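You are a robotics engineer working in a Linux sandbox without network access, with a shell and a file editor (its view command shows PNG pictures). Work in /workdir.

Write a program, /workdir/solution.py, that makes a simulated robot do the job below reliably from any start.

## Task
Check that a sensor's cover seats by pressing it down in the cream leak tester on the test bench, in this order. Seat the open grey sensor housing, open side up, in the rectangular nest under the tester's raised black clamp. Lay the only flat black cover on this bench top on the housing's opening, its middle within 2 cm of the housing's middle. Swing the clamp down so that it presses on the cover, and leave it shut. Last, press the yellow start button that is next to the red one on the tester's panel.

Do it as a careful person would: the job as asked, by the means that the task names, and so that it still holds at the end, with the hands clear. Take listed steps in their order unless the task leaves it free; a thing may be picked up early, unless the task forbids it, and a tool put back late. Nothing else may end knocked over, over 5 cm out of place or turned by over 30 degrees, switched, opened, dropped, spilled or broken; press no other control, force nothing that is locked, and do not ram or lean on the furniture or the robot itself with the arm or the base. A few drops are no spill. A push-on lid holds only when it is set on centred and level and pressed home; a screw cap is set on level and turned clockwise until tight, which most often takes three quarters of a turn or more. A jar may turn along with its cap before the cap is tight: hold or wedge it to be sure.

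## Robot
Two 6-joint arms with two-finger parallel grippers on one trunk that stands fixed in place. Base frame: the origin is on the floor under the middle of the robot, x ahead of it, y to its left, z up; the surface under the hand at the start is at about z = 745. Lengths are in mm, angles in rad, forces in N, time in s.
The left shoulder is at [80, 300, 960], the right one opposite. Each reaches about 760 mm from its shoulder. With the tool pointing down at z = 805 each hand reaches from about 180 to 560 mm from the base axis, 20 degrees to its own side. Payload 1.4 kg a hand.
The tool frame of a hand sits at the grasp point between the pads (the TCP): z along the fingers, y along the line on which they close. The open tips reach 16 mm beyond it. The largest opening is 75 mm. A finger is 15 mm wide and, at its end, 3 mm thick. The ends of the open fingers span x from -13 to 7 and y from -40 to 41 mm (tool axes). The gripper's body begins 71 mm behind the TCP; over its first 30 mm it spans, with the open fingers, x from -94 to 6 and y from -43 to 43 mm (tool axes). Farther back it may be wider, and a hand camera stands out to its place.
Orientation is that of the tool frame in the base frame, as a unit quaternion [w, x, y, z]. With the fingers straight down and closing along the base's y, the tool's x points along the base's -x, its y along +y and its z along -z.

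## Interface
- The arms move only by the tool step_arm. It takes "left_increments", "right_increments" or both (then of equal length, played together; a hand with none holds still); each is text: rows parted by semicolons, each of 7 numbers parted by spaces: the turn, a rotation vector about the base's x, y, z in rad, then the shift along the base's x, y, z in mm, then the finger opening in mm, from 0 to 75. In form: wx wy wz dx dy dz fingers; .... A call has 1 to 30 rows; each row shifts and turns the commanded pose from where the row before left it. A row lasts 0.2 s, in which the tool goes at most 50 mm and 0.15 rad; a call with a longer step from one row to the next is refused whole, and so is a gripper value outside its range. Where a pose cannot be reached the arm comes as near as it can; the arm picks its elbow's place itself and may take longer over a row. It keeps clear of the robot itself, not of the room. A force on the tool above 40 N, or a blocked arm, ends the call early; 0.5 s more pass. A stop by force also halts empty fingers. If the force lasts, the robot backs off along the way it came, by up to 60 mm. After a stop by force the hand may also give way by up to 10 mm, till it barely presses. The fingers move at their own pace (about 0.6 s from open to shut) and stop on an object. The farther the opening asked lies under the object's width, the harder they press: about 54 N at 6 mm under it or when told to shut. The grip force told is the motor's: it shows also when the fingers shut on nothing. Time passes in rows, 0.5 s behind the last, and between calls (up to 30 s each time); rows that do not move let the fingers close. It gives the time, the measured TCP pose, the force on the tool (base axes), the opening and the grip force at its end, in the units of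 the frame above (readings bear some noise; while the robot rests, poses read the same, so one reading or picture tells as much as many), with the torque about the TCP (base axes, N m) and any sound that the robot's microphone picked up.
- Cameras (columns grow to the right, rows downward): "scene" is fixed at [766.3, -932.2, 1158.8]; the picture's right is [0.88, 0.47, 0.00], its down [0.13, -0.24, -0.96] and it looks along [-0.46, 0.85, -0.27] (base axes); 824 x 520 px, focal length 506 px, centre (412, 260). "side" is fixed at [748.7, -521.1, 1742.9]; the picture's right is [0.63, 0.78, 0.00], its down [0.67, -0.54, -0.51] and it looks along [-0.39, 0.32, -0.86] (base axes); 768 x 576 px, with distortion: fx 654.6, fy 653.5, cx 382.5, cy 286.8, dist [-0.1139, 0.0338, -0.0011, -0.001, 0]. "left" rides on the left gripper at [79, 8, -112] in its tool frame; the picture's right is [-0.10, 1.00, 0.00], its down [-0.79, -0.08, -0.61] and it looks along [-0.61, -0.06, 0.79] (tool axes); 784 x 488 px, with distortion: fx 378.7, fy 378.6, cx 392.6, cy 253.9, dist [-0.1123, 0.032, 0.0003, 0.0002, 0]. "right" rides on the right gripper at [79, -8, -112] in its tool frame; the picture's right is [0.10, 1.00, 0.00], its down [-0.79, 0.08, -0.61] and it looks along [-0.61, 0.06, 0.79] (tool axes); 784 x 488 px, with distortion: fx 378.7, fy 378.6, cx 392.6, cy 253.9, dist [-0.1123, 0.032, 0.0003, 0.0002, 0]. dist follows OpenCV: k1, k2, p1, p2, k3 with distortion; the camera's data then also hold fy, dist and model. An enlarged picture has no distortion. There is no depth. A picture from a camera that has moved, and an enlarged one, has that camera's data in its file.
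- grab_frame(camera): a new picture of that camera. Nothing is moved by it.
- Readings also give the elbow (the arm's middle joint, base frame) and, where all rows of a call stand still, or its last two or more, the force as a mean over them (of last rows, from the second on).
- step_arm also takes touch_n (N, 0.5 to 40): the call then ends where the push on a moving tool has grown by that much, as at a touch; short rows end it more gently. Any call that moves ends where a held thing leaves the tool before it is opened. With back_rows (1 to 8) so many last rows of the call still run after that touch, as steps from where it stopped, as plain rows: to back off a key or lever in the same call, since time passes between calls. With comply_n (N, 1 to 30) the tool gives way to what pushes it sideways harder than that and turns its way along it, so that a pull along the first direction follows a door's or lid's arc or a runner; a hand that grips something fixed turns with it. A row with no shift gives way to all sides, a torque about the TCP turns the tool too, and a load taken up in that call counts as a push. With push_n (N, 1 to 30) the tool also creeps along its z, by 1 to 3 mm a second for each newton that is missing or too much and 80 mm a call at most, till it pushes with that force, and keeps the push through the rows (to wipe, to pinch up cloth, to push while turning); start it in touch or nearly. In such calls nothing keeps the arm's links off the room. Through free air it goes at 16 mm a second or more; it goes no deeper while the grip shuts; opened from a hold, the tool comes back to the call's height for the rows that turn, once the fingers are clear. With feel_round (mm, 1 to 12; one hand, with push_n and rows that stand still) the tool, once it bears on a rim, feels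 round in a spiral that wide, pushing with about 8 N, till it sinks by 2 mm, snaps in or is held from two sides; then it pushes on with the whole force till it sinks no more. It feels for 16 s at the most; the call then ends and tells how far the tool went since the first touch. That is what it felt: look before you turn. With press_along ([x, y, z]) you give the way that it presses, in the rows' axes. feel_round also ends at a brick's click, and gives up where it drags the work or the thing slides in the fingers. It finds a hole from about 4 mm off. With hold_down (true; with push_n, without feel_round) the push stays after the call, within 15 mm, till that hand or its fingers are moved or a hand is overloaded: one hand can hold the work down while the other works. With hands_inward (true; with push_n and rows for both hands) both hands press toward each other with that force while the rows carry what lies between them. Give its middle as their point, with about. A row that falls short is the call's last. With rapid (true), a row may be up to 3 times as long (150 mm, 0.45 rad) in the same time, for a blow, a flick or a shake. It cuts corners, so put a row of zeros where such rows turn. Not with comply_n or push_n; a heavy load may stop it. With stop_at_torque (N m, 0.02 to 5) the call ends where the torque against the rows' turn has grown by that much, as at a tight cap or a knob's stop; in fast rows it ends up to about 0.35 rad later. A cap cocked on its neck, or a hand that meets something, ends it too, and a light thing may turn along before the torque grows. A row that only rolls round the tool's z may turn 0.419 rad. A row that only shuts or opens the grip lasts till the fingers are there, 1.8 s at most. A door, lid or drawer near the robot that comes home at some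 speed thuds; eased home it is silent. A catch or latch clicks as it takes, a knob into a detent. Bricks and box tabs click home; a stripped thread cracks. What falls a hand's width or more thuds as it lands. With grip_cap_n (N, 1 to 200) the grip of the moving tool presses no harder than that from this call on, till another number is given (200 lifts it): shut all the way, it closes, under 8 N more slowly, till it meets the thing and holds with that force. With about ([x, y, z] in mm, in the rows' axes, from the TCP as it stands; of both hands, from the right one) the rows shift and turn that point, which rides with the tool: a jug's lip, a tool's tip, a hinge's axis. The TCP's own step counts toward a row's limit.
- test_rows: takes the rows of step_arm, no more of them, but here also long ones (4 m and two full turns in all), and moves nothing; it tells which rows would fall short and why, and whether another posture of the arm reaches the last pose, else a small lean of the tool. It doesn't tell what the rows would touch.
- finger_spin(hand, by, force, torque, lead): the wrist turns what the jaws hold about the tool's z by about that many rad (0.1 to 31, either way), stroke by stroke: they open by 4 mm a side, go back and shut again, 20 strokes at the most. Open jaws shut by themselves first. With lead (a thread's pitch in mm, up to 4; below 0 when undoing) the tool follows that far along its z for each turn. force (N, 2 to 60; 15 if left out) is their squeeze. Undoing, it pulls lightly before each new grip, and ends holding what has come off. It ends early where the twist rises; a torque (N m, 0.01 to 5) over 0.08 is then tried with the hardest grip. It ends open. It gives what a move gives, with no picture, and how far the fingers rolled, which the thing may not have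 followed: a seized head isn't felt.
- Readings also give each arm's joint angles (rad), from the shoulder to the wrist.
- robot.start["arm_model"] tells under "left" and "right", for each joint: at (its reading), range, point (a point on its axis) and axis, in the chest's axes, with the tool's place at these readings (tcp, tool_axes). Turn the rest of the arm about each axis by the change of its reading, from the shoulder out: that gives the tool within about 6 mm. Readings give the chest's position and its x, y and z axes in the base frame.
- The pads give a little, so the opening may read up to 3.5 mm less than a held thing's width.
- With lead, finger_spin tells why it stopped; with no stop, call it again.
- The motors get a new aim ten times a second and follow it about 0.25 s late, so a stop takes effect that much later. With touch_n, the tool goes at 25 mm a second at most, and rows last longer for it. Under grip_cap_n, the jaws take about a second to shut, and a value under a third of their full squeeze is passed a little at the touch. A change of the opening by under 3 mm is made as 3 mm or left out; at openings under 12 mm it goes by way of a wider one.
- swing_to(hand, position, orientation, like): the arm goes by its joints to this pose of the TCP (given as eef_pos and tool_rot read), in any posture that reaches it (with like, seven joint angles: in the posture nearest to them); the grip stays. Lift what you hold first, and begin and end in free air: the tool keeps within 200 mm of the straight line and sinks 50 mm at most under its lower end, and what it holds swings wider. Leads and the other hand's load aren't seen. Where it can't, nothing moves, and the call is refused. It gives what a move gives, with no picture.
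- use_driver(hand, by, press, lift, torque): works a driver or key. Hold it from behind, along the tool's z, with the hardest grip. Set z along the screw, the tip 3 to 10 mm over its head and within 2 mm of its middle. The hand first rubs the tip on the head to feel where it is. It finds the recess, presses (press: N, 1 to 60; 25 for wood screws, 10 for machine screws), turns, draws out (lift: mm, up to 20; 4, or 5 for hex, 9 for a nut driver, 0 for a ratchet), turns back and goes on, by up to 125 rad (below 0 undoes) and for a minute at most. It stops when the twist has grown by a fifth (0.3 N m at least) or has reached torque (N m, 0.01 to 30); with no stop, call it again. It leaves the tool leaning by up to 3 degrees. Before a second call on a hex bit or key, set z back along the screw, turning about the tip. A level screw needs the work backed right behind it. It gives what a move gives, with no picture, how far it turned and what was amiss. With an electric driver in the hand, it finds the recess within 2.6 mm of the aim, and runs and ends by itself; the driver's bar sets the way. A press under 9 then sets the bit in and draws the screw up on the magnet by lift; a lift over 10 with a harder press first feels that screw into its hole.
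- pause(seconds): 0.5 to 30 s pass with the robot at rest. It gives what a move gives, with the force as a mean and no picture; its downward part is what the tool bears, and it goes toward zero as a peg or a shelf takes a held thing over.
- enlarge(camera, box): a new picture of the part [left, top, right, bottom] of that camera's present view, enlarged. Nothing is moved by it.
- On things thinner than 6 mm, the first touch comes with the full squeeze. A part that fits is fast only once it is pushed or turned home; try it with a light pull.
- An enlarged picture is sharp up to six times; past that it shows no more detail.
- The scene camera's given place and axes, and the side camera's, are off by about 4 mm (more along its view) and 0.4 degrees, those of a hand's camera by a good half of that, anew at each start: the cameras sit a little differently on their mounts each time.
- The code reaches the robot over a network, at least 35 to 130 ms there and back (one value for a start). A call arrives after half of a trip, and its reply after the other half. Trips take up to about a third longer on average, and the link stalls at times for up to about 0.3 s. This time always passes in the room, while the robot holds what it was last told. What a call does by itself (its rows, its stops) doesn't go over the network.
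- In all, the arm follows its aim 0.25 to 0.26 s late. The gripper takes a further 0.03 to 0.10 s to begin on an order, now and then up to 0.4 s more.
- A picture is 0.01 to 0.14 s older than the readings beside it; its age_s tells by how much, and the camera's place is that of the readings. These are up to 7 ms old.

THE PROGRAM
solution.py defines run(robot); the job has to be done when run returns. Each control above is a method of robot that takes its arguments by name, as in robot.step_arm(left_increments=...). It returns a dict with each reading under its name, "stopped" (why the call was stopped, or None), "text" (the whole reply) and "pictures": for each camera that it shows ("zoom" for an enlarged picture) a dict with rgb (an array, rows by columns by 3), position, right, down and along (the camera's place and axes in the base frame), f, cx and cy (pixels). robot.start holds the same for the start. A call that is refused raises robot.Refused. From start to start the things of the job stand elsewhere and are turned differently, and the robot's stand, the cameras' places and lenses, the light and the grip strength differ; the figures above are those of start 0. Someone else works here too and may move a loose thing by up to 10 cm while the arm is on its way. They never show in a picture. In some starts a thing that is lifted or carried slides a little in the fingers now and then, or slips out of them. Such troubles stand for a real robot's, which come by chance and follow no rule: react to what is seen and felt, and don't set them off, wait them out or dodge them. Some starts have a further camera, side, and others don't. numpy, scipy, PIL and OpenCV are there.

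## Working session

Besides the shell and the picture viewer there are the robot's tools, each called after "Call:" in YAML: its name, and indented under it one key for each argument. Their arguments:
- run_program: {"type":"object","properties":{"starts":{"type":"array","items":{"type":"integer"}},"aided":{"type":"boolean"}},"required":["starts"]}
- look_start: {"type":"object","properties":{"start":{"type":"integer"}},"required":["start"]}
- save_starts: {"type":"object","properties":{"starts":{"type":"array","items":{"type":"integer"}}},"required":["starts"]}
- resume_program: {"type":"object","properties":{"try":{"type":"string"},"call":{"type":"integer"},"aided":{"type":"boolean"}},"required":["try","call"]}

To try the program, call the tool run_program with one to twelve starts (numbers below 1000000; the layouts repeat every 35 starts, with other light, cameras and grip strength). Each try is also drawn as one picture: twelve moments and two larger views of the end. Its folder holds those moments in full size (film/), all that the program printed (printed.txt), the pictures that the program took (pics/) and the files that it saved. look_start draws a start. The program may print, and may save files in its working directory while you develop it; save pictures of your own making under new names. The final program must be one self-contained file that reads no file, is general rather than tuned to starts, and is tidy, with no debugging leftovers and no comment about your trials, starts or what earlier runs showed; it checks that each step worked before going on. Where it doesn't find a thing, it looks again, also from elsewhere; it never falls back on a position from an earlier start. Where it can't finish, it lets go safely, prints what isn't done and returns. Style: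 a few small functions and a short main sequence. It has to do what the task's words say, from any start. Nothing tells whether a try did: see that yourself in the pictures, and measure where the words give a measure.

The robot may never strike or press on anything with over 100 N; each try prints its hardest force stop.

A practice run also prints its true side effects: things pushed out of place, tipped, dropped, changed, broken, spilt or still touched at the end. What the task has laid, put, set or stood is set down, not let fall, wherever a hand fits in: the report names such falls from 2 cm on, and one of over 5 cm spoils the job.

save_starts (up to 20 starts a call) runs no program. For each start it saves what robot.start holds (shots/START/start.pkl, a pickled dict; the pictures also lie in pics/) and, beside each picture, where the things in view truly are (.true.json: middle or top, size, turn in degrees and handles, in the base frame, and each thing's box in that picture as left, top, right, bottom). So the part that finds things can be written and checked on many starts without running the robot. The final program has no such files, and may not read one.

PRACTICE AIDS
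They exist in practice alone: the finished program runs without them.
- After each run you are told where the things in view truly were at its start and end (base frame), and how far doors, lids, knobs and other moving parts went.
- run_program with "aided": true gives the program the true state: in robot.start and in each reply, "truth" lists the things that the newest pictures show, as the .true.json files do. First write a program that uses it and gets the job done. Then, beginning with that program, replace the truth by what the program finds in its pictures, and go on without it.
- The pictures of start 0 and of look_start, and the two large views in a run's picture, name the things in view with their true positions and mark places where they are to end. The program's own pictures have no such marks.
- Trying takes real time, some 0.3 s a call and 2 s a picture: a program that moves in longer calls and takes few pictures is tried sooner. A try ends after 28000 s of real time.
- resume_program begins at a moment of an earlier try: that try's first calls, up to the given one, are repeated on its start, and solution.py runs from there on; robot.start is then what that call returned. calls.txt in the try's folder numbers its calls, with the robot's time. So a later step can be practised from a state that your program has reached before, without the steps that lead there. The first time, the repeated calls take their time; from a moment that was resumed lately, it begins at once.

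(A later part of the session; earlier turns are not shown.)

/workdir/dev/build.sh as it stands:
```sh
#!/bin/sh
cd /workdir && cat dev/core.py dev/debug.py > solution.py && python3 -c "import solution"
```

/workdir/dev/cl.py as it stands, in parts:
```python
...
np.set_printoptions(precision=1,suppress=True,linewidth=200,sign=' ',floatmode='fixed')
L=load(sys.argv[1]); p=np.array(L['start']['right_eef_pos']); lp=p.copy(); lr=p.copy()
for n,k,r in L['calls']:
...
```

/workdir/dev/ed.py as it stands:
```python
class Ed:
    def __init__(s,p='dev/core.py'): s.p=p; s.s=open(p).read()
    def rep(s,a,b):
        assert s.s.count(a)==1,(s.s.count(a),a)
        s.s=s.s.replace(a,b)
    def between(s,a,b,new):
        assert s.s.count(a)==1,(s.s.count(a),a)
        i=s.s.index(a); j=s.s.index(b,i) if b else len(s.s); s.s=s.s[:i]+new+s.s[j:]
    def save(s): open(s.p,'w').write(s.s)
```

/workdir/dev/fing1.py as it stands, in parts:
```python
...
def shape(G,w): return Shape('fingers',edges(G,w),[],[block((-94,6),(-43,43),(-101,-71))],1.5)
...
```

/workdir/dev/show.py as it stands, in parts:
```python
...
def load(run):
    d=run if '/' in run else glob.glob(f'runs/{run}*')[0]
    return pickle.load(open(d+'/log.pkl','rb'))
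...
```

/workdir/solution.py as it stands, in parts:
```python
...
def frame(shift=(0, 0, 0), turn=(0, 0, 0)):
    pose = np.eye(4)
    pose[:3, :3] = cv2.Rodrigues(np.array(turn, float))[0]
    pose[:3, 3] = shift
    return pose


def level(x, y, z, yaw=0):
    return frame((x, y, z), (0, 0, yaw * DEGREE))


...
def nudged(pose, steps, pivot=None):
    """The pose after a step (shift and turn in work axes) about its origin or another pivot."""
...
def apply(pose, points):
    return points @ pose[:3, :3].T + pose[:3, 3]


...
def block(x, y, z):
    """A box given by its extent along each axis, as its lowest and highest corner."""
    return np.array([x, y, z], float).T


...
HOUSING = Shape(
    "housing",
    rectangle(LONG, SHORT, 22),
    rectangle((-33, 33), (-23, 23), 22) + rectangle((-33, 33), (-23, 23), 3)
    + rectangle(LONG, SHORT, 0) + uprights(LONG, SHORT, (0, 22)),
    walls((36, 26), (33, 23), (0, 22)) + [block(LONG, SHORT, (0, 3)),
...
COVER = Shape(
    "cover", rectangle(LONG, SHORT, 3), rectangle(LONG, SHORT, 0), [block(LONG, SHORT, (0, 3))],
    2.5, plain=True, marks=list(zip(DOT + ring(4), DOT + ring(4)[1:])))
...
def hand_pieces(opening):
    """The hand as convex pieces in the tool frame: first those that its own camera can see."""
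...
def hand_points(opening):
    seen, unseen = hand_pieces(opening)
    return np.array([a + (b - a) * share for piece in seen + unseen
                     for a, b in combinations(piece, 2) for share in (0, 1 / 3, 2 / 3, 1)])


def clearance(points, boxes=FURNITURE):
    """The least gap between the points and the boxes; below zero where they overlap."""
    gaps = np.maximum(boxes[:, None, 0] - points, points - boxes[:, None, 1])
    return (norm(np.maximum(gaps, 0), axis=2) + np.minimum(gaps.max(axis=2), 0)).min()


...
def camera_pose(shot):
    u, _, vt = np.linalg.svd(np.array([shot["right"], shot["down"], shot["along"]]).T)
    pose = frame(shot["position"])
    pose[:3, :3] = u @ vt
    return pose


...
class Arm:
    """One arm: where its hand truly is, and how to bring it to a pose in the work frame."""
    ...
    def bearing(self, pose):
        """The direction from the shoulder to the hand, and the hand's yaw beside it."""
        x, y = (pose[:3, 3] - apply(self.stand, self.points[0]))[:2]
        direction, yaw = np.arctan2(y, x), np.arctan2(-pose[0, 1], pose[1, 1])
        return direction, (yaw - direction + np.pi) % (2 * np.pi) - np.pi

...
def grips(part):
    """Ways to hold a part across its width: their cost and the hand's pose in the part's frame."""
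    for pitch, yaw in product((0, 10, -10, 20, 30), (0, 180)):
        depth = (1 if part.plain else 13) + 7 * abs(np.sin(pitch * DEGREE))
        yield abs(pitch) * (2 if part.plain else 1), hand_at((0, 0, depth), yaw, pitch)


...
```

View /workdir/dev/m1.png

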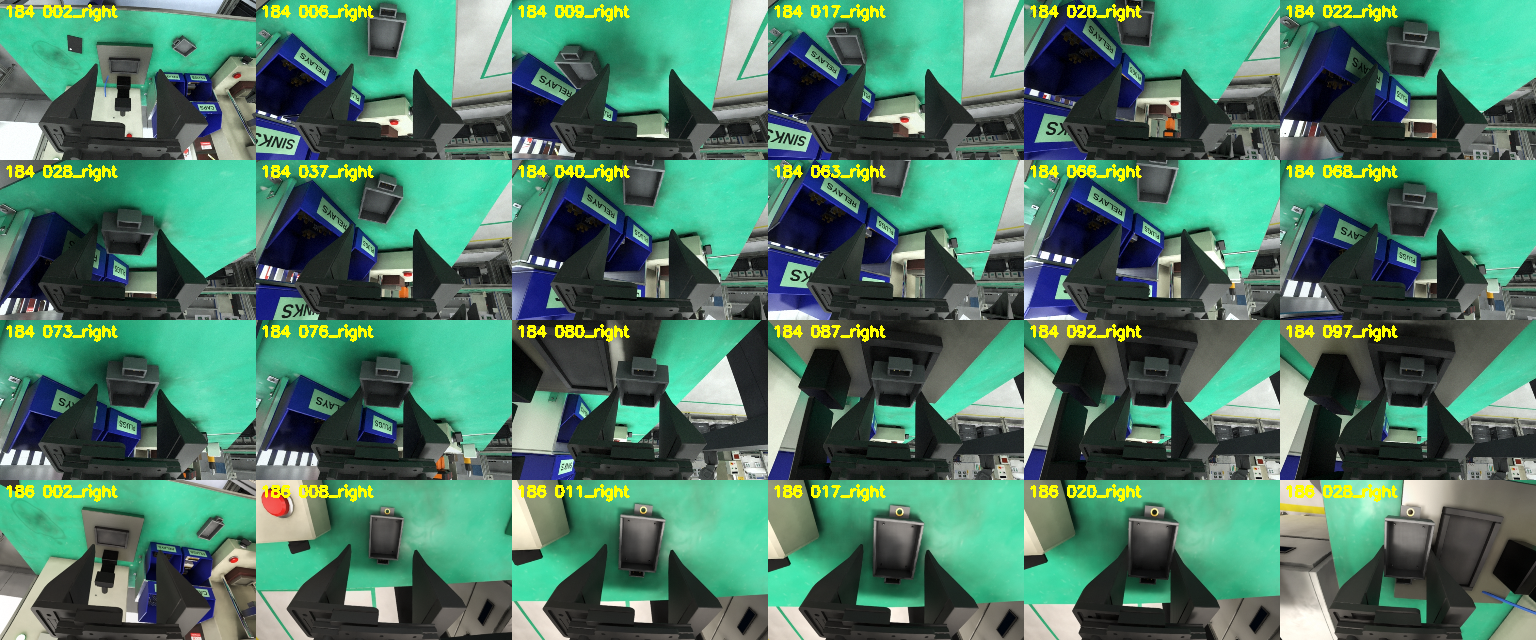

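View /workdir/runs/032_start186/film.png

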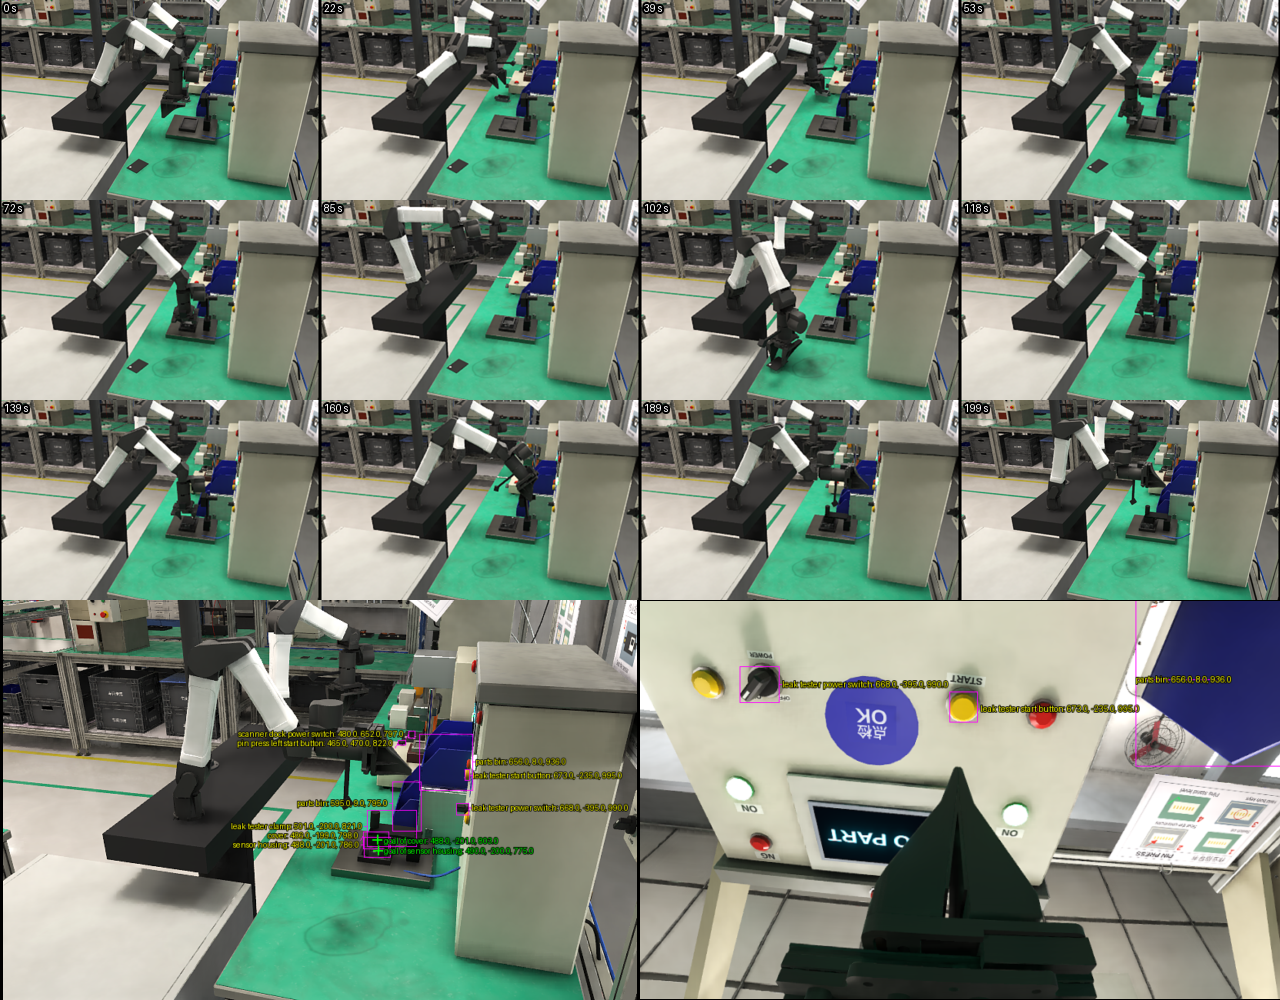

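```bash
cd /workdir && python3 - <<'E'
import json,glob,numpy as np,collections
R=collections.defaultdict(list)
for s in range(35):
    T=[t for f in glob.glob(f'shots/{s}/pics/*.true.json') for t in json.load(open(f))['things']]
    N=np.array([*[t for t in T if t['name']=='leak tester nest'][0]['top'][:2],745])
    for t in T:
        if 'bin' in t['name'] or 'press' in t['name'] or 'shelf' in t['name']:
            c=np.array(t.get('centre',t.get('top')))-N
            R[(t['name'],round(c[1]),round(c[2]),tuple(t.get('size',())),t.get('yaw'))].append(c[0])
for k,v in sorted(R.items(),key=str): print(k,len(v),min(v),max(v))
E
sh dev/build.sh
```

```text
('parts bin', 209, 50, (122.0, 180.0, 100.0), -90.0) 4 105.0 105.0
('parts bin', 341, 191, (122.0, 180.0, 100.0), -90.0) 36 165.0 165.0
('parts bin', 341, 50, (122.0, 180.0, 100.0), -90.0) 100 98.0 144.0
('pin press left start button', 670, 77, (), None) 136 -25.0 -25.0
('pin press power switch', 465, 42, (), None) 140 -82.0 -82.0
('pin press ram', 545, 244, (), None) 136 54.0 54.0
('pin press right start button', 450, 77, (), None) 140 -25.0 -25.0
```

Call:
run_program:
  starts: [186]

```text
start 186: the program ran to its end; ended at 194 s after 106 calls; force stops 0; side effects: none; picture: runs/033_start186/film.png
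truly, at the start (base frame, mm): sensor housing middle [402.0, 132.0, 756.0], turned 173.0 degrees; leak tester nest top [490.0, -200.0, 775.0], turned -90.0 degrees; cover middle [343.0, -523.0, 746.0], turned 68.0 degrees; leak tester clamp middle [563.0, -200.0, 900.0], turned to 85.0 degrees (shut 0.0, open 85.0); leak tester start button middle [673.0, -235.0, 995.0], slid to -0.0 (shut 0.0, open 5.0); pin press power switch middle [408.0, 265.0, 787.0], turned to 0.0 degrees (shut 0.0, open 90.0); pin press right start button middle [465.0, 250.0, 822.0], slid to -0.0 (shut 0.0, open 5.0); pin press left start button middle [465.0, 470.0, 822.0], slid to -0.0 (shut 0.0, open 5.0); pin press ram middle [544.0, 345.0, 989.0], slid to -0.0 (shut 0.0, open 68.0); leak tester power switch middle [668.0, -395.0, 990.0], turned to 90.0 degrees (shut 0.0, open 90.0); connector pin row middle [540.0, 141.0, 774.0], slid to 0.0 (shut 0.0, open 6.0); connector middle [540.0, 141.0, 759.0], turned -88.0 degrees; capacitor middle [586.0, 162.0, 909.0], turned -89.0 degrees; capacitor middle [586.0, 118.0, 909.0], turned -88.0 degrees; relay middle [546.0, -15.0, 765.0], turned -91.0 degrees; connector pin row middle [596.0, 140.0, 774.0], slid to 0.0 (shut 0.0, open 6.0)
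truly, at the end (base frame, mm): sensor housing middle [488.0, -200.0, 786.0], turned -90.0 degrees; leak tester nest top [490.0, -200.0, 775.0], turned -90.0 degrees; cover middle [484.0, -199.0, 798.0], turned -90.0 degrees; leak tester clamp middle [501.0, -200.0, 821.0], turned to 0.5 degrees (shut 0.0, open 85.0); leak tester start button middle [673.0, -235.0, 995.0], slid to -0.0 (shut 0.0, open 5.0); leak tester power switch middle [668.0, -395.0, 990.0], turned to 90.0 degrees (shut 0.0, open 90.0); pin press left start button middle [465.0, 470.0, 822.0], slid to -0.0 (shut 0.0, open 5.0); heat sink middle [596.0, 8.0, 900.0], turned -87.0 degrees; parts bin middle [657.0, 8.0, 936.0], turned -89.0 degrees; heat sink middle [655.0, 7.0, 900.0], turned -89.0 degrees; pin press power switch middle [408.0, 265.0, 787.0], turned to 0.0 degrees (shut 0.0, open 90.0); heat sink middle [716.0, 9.0, 900.0], turned -90.0 degrees; relay middle [546.0, -15.0, 765.0], turned -91.0 degrees; scanner dock power switch middle [480.0, 652.0, 797.0], turned to 0.0 degrees (shut 0.0, open 90.0); parts bin middle [595.0, 9.0, 795.0], turned -90.0 degrees; pin press right start button middle [465.0, 250.0, 822.0], slid to -0.0 (shut 0.0, open 5.0)
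truly, parts that move: leak tester clamp turns from 0 (shut) to 85 (open) degrees: 85 at the start, 0.5 to 85 on the way, 0.5 at the end; leak tester start button slides from 0 (shut) to 5 (open) mm: -0 at the start, -0 to 5 on the way, -0 at the end; pin press power switch turns from 0 (shut) to 90 (open) degrees: 0 at the start, 0 to 0 on the way, 0 at the end; pin press right start button slides from 0 (shut) to 5 (open) mm: -0 at the start, -0 to -0 on the way, -0 at the end; pin press left start button slides from 0 (shut) to 5 (open) mm: -0 at the start, -0 to -0 on the way, -0 at the end; pin press ram slides from 0 (shut) to 68 (open) mm: -0 at the start, -0 to -0 on the way, -0 at the end; leak tester power switch turns from 0 (shut) to 90 (open) degrees: 90 at the start, 90 to 90 on the way, 90 at the end; connector pin row slides from 0 (shut) to 6 (open) mm: 0 at the start, 0 to 0 on the way, 0 at the end
```

```bash
cd /workdir && grep -n "move\|plan\|>> " runs/033_start186/trace.txt | head -16 | cut -c1-190; cat > dev/binclear.py <<'E'
import sys,pickle,json,glob; sys.path.insert(0,'.')
from solution import *
from solution import _d
run,lay=sys.argv[1],int(sys.argv[2])
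L=pickle.load(open(f'runs/{run}/log.pkl','rb'))
st=pickle.load(open(f'shots/{lay}/start.pkl','rb')); T={t['name']:t for f in glob.glob(f'shots/{lay}/pics/*.true.json') for t in json.load(open(f))['things']}
N=np.array([*T['leak tester nest']['top'][:2],745])
BIN=np.array([block((75,255),(148,402),(141,241))])
from scipy.spatial.transform import Rotation as Ro
pose={}
for s in ('left','right'):
    q=L['start'][s+'_tool_rot']; pose[s]=frame(np.array(L['start'][s+'_eef_pos'])-N,Ro.from_quat([*q[1:],q[0]]).as_rotvec())
for i,(n,k,r) in enumerate(L['calls'][:int(sys.argv[3])]):
    if n!='step_arm': continue
    s=list(k)[0].split('_')[0]; out=[]
    for row in list(k.values())[0].split(';'):
        v=np.array(row.split(),float); pose[s]=nudged(pose[s],np.r_[v[3:6],v[:3]])
        pts=apply(pose[s],hand_points(75)); out.append((clearance(pts,BIN),pose[s]))
    c,p=min(out,key=lambda o:o[0])
    print(i,s,'min clear %.0f'%c,_d(p),'F',np.round(r[s+'_ft_force']))
E
python3 dev/binclear.py 033_start186 11 26
```

```text
1:>> survey right
2:     move r 1 (-223.3 0.0 285.7 | yaw -0.0 tilt 12.0) err [0.1 0.2 1.6] 0.5 F [ 1. -1. -2.] w 74.9 t 4.0
5:>> bring [right, left] housing (-1.0 0.0 30.0 | yaw 90.0 tilt 0.0) v1 []
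6:>> search [right, left] housing v1 []
13:   plan [right, left] housing (-89.8 336.6 3.3 | yaw 172.3 tilt 0.9) (-1.0 0.0 30.0 | yaw 90.0 tilt 0.0) -> [right, (2.8 0.0 30.0 | yaw -0.0 tilt 10.0), (-1.0 0.0 30.0 | yaw -90.0 tilt 0.
14:     move l 1 (-262.4 668.0 185.5 | yaw 44.9 tilt 0.3) err [0.2 1.3 2. ] 0.3 F [-2. -2. -0.] w 74.9 t 13.8
15:>> take right housing (-89.8 336.6 3.3 | yaw 172.3 tilt 0.9) (2.8 0.0 30.0 | yaw -0.0 tilt 10.0) []
16:     move r 1 (-93.1 335.5 104.0 | yaw 172.3 tilt 10.3) err [ 0.1  0.7 -1.9] 0.2 F [-4. -5.  1.] w 74.9 t 22.9
19:     move r 2 (-95.0 331.3 51.9 | yaw 172.8 tilt 9.2) err [-0.1 -1.9 -3.7] 0.6 F [-1. -0.  2.] w 74.9 t 26.2
22:     move r 1 (-92.3 329.7 52.2 | yaw 172.4 tilt 8.9) err [ 1.8 -1.2  1.2] 0.4 F [ -7. -11.   1.] w 74.9 t 28.1
23:     move r 1 (-92.3 329.7 52.2 | yaw 172.4 tilt 8.9) err [ 0.7 -0.4  1.4] 0.3 F [-4. -4.  0.] w 74.9 t 29.3
24:     move r 1 (-92.6 330.0 36.5 | yaw 172.4 tilt 8.9) err [ 0.2  0.6 -0.4] 0.2 F [-0.  1.  2.] w 74.9 t 30.6
27:     move r 1 (-93.1 328.8 51.3 | yaw 172.4 tilt 8.7) err [1.4 3.7 8.6] 1.0 F [-2. -2. -2.] w 51.0 t 34.1
31:>> put right (-1.0 0.0 30.0 | yaw -90.0 tilt 0.0) []
32:     move r 1 (-94.5 325.2 76.0 | yaw 172.3 tilt 8.2) err [-0.8 -1.2 -0.6] 0.1 F [ 0.  1. -2.] w 51.0 t 36.8
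33:     move r 1 (-76.0 -2.8 76.0 | yaw -90.0 tilt 10.0) err [ 0.8 -1.3  1.1] 0.3 F [ 3.  0. -2.] w 51.0 t 50.6
0 right min clear 195 (-131.2 -46.4 195.3 | yaw -0.2 tilt 4.7) F [ 1. -1. -2.]
2 left min clear 178 (-187.5 504.4 142.2 | yaw 0.9 tilt 0.4) F [-2. -2. -0.]
3 right min clear 85 (-100.1 311.4 108.0 | yaw 157.2 tilt 6.6) F [-4. -9.  0.]
4 right min clear 80 (-92.9 332.4 90.5 | yaw 170.7 tilt 8.3) F [-4. -5.  1.]
6 right min clear 80 (-93.4 333.3 81.6 | yaw 171.0 tilt 8.1) F [-1. -0.  2.]
8 right min clear 75 (-92.4 327.1 36.8 | yaw 170.8 tilt 6.4) F [ -7. -11.   1.]
9 right min clear 74 (-90.6 325.9 38.0 | yaw 170.4 tilt 6.6) F [-4. -4.  0.]
10 right min clear 75 (-91.6 324.0 27.1 | yaw 170.3 tilt 6.5) F [-0.  1.  2.]
12 right min clear 75 (-91.4 323.9 19.9 | yaw 170.2 tilt 6.6) F [-1.  1.  2.]
13 right min clear 74 (-89.5 326.9 35.0 | yaw 170.2 tilt 7.2) F [-2. -2. -2.]
15 right min clear 74 (-89.4 327.1 51.0 | yaw 170.2 tilt 7.3) F [ 0.  1. -2.]
16 right min clear 45 (-83.5 158.5 73.2 | yaw 34.2 tilt 9.4) F [11.  8. -2.]
17 right min clear 41 (-82.7 148.1 73.4 | yaw 25.6 tilt 9.7) F [ 3.  0. -2.]
19 right min clear 142 (-72.0 -2.2 75.1 | yaw -92.0 tilt 12.4) F [ 3.  1. -3.]
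20 right min clear 94 (2.6 -8.3 75.2 | yaw -92.5 tilt 13.3) F [-5.  0.  1.]
21 right min clear 92 (3.0 -7.4 72.7 | yaw -92.4 tilt 13.2) F [-5.  0.  0.]
23 right min clear 90 (2.5 -5.2 71.1 | yaw -92.3 tilt 12.8) F [-2.  0.  1.]
25 right min clear 88 (1.3 -3.0 70.0 | yaw -92.3 tilt 12.4) F [-1. -1.  2.]
```

```bash
cd /workdir && ls runs/033_start186/film; cat > dev/ovl.py <<'E'
import sys,pickle,json,glob; sys.path.insert(0,'.')
from solution import *
from scipy.spatial.transform import Rotation as Ro
run=sys.argv[1]
L=pickle.load(open(f'runs/{run}/log.pkl','rb'))
cam=json.load(open(f'runs/{run}/pics/000_scene.json'))
C=camera_pose(cam); fs=sorted(glob.glob(f'runs/{run}/film/*.png'))
ims=[]
for idx in map(int,sys.argv[2:]):
    f=fs[idx]; t=float(f.split('_')[-1][:-5]); im=cv2.imread(f)
    r=min([c[2] for c in L['calls']],key=lambda r:abs(r['clock']-t)) if t>0 else L['start']
    q=r['right_tool_rot']; P=frame(r['right_eef_pos'],Ro.from_quat([*q[1:],q[0]]).as_rotvec())
    k=im.shape[1]/824
    def px(p):
        c=apply(inv(C),p); return np.c_[cam['cx']+cam['f']*c[:,0]/c[:,2],cam['cy']+cam['f']*c[:,1]/c[:,2]]*k
    c=px(apply(P,np.array([[0,0,-110.]])))[0]; Z=2.4
    M=np.array([[Z,0,300-Z*c[0]],[0,Z,280-Z*c[1]]]); z=cv2.warpAffine(im,M,(600,560),flags=cv2.INTER_CUBIC)
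    z=(255*(z/255.)**0.6).astype(np.uint8)
    for piece in sum(hand_pieces(r['right_gripper_width']),[]):
        u=px(apply(P,piece))@M[:,:2].T+M[:,2]; cv2.polylines(z,[cv2.convexHull(u.astype(np.int32))],True,(0,255,255),1)
    cv2.putText(z,f'{t} {r["clock"]}',(5,20),0,0.6,(0,0,255),2); ims.append(z)
cv2.imwrite('dev/m1.png',np.hstack(ims))
E
python3 dev/ovl.py 033_start186 0 2 11
```

```text
00_0s.png
01_21s.png
02_44s.png
03_56s.png
04_69s.png
05_85s.png
06_104s.png
07_117s.png
08_132s.png
09_154s.png
10_183s.png
11_194s.pngTraceback (most recent call last):
  File "/workdir/dev/ovl.py", line 11, in <module>
    r=min([c[2] for c in L['calls']],key=lambda r:abs(r['clock']-t)) if t>0 else L['start']
      ~~~^^^^^^^^^^^^^^^^^^^^^^^^^^^^^^^^^^^^^^^^^^^^^^^^^^^^^^^^^^^
  File "/workdir/dev/ovl.py", line 11, in <lambda>
    r=min([c[2] for c in L['calls']],key=lambda r:abs(r['clock']-t)) if t>0 else L['start']
                                                      ~^^^^^^^^^
KeyError: 'clock'
```

View /workdir/dev/m1.png

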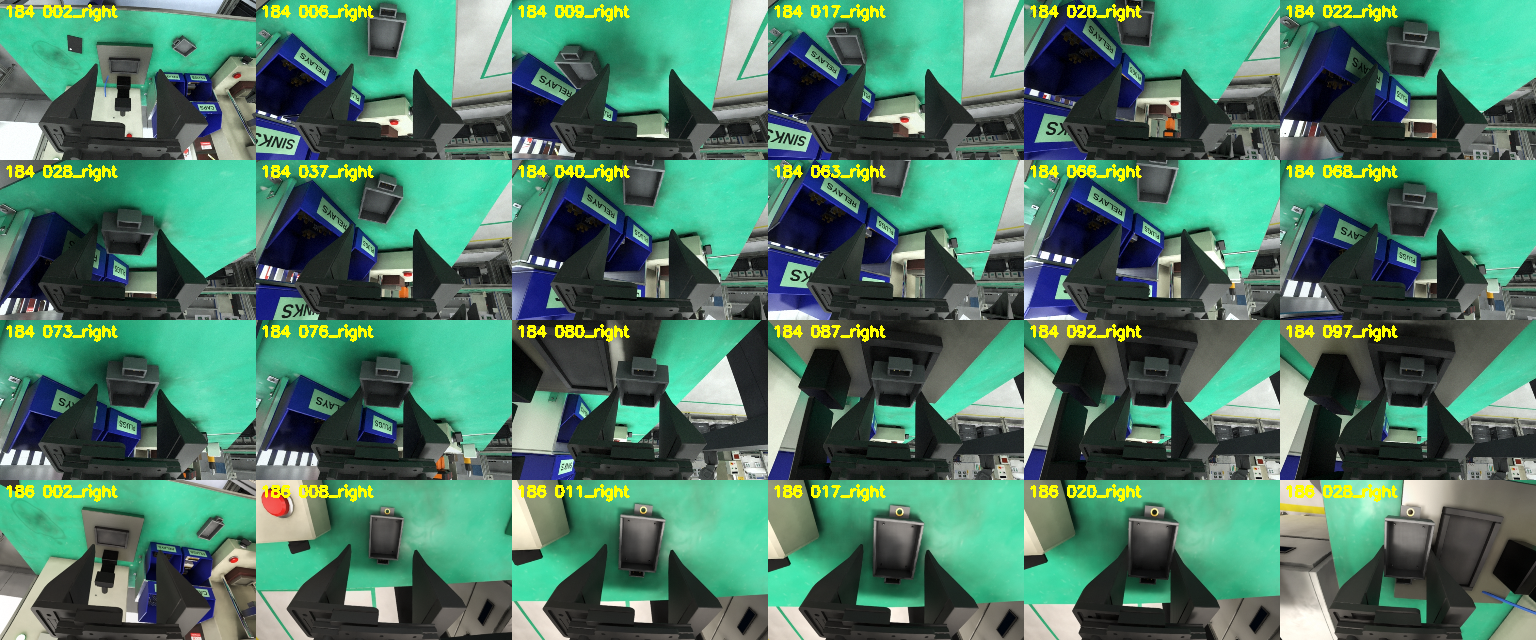

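```bash
cd /workdir && sed -i "s/r=min(\[c\[2\] for c in L\['calls'\]\]/r=min([c[2] for c in L['calls'] if 'clock' in c[2]]/" dev/ovl.py && python3 dev/ovl.py 033_start186 0 2 11 && python3 - <<'E'
import pickle,numpy as np
np.set_printoptions(precision=0,suppress=True)
d=pickle.load(open('/workdir/shots/11/start.pkl','rb')); m=d['arm_model']['right']
R=np.array(m['tool_axes']); print((np.array(m['point'])-m['tcp'])@R.T)
E
```

```text
[[ 337.    1.  -35.]
 [ 317.    1.  -76.]
 [ 317.    1.  -76.]
 [ 198.    2. -312.]
 [ -44.    1. -240.]
 [ -83.   -0. -166.]
 [ -44.   -0. -131.]]
```

View /workdir/dev/m1.png

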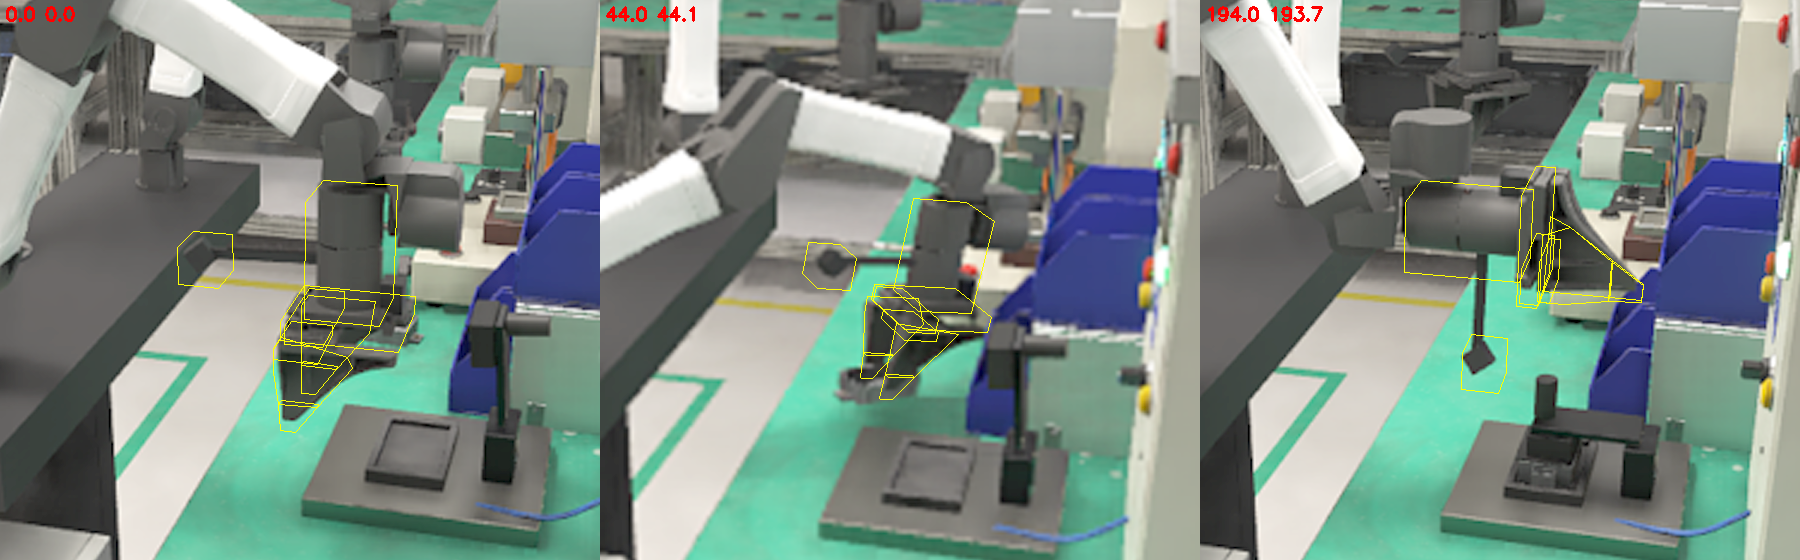

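```bash
cd /workdir && python3 - <<'E'
import sys; sys.path.insert(0,'dev')
from ed import Ed
e=Ed()
e.rep('''def hand_points(opening):
''','''@cache
def hand_points(opening):
''')
e.rep('''from itertools import''','''from functools import cache
from itertools import''')
e.rep('''OUTWARD = np.array''','''MOTOR = np.array(list(product((-60, -95), (-30, 0, 30), (-136, -166, -196))))   # at the wrist
OUTWARD = np.array''')
e.rep('''    def solve(self, goal, joints=None):
''','''    def gap(self, pose, points):
        """The clearance of points on the hand and of the wrist's motor, which does not roll."""
        wrist = pose @ frame((-44, 0, 0), (0, 0, self.bearing(pose)[1]))
        return clearance(np.r_[apply(pose, points), apply(wrist, MOTOR)])

    def solve(self, goal, joints=None):
''')
e.rep('''max(0, 20 - clearance(apply(pose, points))) ** 2''','''max(0, 20 - self.gap(pose, points)) ** 2''')
e.rep('''    gap = clearance(apply(pose, hand_points(opening)))
''','''    gap = arm.gap(pose, hand_points(opening))
''')
e.save()
E
sh dev/build.sh; python3 --version; cat > /tmp/t.py <<'E'
import sys,pickle,json,glob; sys.path.insert(0,'.')
from solution import *
for s in (11,9,12,2):
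    st=pickle.load(open(f'shots/{s}/start.pkl','rb')); T={t['name']:t for f in glob.glob(f'shots/{s}/pics/*.true.json') for t in json.load(open(f))['things']}
    r=type('R',(),dict(start=st)); N=np.array([*T['leak tester nest']['top'][:2],745]); a=Arm(r,'right'); a.stand=frame(-N)
    print(N)
    for part,z in ((HOUSING,30),(COVER,52)):
        o=[]
        for c,g in list(grips(part)):
            p=level(-1,0,z,90)@g; w=p@frame((-44,0,0),(0,0,a.bearing(p)[1]))
            o.append('%.0f/%.0f'%(clearance(apply(p,hand_points(52))),clearance(apply(w,MOTOR))))
        print(' ',part.name,o)
E
python3 /tmp/t.py
```

```text
Python 3.13.15
[ 490. -200.  745.]
  housing ['6/5', '6/5', '6/9', '6/4', '6/-6', '6/4', '0/8', '0/8', '0/16', '0/12']
  cover ['1/15', '2/15', '0/19', '0/13', '0/-0', '1/14', '0/18', '0/18', '0/23', '0/12']
[ 540. -150.  745.]
  housing ['6/5', '6/5', '6/10', '6/5', '6/-5', '6/5', '0/9', '0/7', '0/16', '0/7']
  cover ['1/15', '2/15', '0/20', '0/13', '0/-5', '1/15', '0/19', '0/17', '0/21', '0/7']
[ 540. -100.  745.]
  housing ['6/8', '6/5', '6/11', '6/5', '6/0', '6/7', '0/11', '0/5', '0/12', '0/1']
  cover ['1/16', '2/15', '0/21', '0/15', '0/0', '1/14', '0/21', '0/15', '0/20', '0/1']
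[ 490. -150.  745.]
  housing ['6/6', '6/5', '6/10', '6/6', '6/-3', '6/6', '0/10', '0/6', '0/14', '0/4']
  cover ['1/15', '2/15', '0/20', '0/14', '0/-3', '1/15', '0/20', '0/16', '0/20', '0/4']
```

```bash
cd /workdir && awk 'length>100' dev/core.py | head; diff dev/core_v10.py dev/core.py; cat dev/build.sh; ls dev
```

```text
8a9
> from functools import cache
217a219
> @cache
558a561
> MOTOR = np.array(list(product((-60, -95), (-30, 0, 30), (-136, -166, -196))))   # at the wrist
620a624,628
>     def gap(self, pose, points):
>         """The clearance of points on the hand and of the wrist's motor, which does not roll."""
>         wrist = pose @ frame((-44, 0, 0), (0, 0, self.bearing(pose)[1]))
>         return clearance(np.r_[apply(pose, points), apply(wrist, MOTOR)])
> 
764c772
<             return sum(1 + max(0, 20 - clearance(apply(pose, points))) ** 2 / 20 for pose in poses)
---
>             return sum(1 + max(0, 20 - self.gap(pose, points)) ** 2 / 20 for pose in poses)
798c806
<     gap = clearance(apply(pose, hand_points(opening)))
---
>     gap = arm.gap(pose, hand_points(opening))
#!/bin/sh
cd /workdir && cat dev/core.py dev/debug.py > solution.py && python3 -c "import solution"
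006_start0.png
006_start8.png
ba.py
ba2.py
binclear.py
br.sh
build.sh
cl.py
collect.py
core.py
core_v1.py
core_v10.py
core_v2.py
core_v3.py
core_v4.py
core_v5.py
core_v6.py
core_v7.py
core_v8.py
core_v9.py
debug.py
dims.py
disp.py
dot.py
dot2.py
dot3.py
dot4.py
drift.py
e21.py
e22.py
e23.py
e24.py
e25.py
ed.py
edge0.py
efit.py
eraw.py
evm.py
ex.py
exp1.py
explib.py
fing.pkl
fing0.py
fing1.py
fing2.py
fits.pkl
fp.pkl
fp.py
fp2.py
fp3.py
fq.py
fq2.py
fq3.py
geo.py
inject.py
jfit.py
jl.py
kin.py
lag.py
lag2.py
m1.png
m2.png
m3.png
mc.py
mc2.py
mont.py
montf.py
offs.py
ovl.py
panel.py
rates.py
rf.py
rob.py
rob_011_start12.pkl
rob_012_start1.pkl
rob_012_start12.pkl
rob_012_start2.pkl
rob_012_start3.pkl
show.py
slide.py
sm.py
stiff.py
still.py
summ.py
t1.py
t2.py
t3.py
tclamp.py
tplan.py
track.py
trest.py
```

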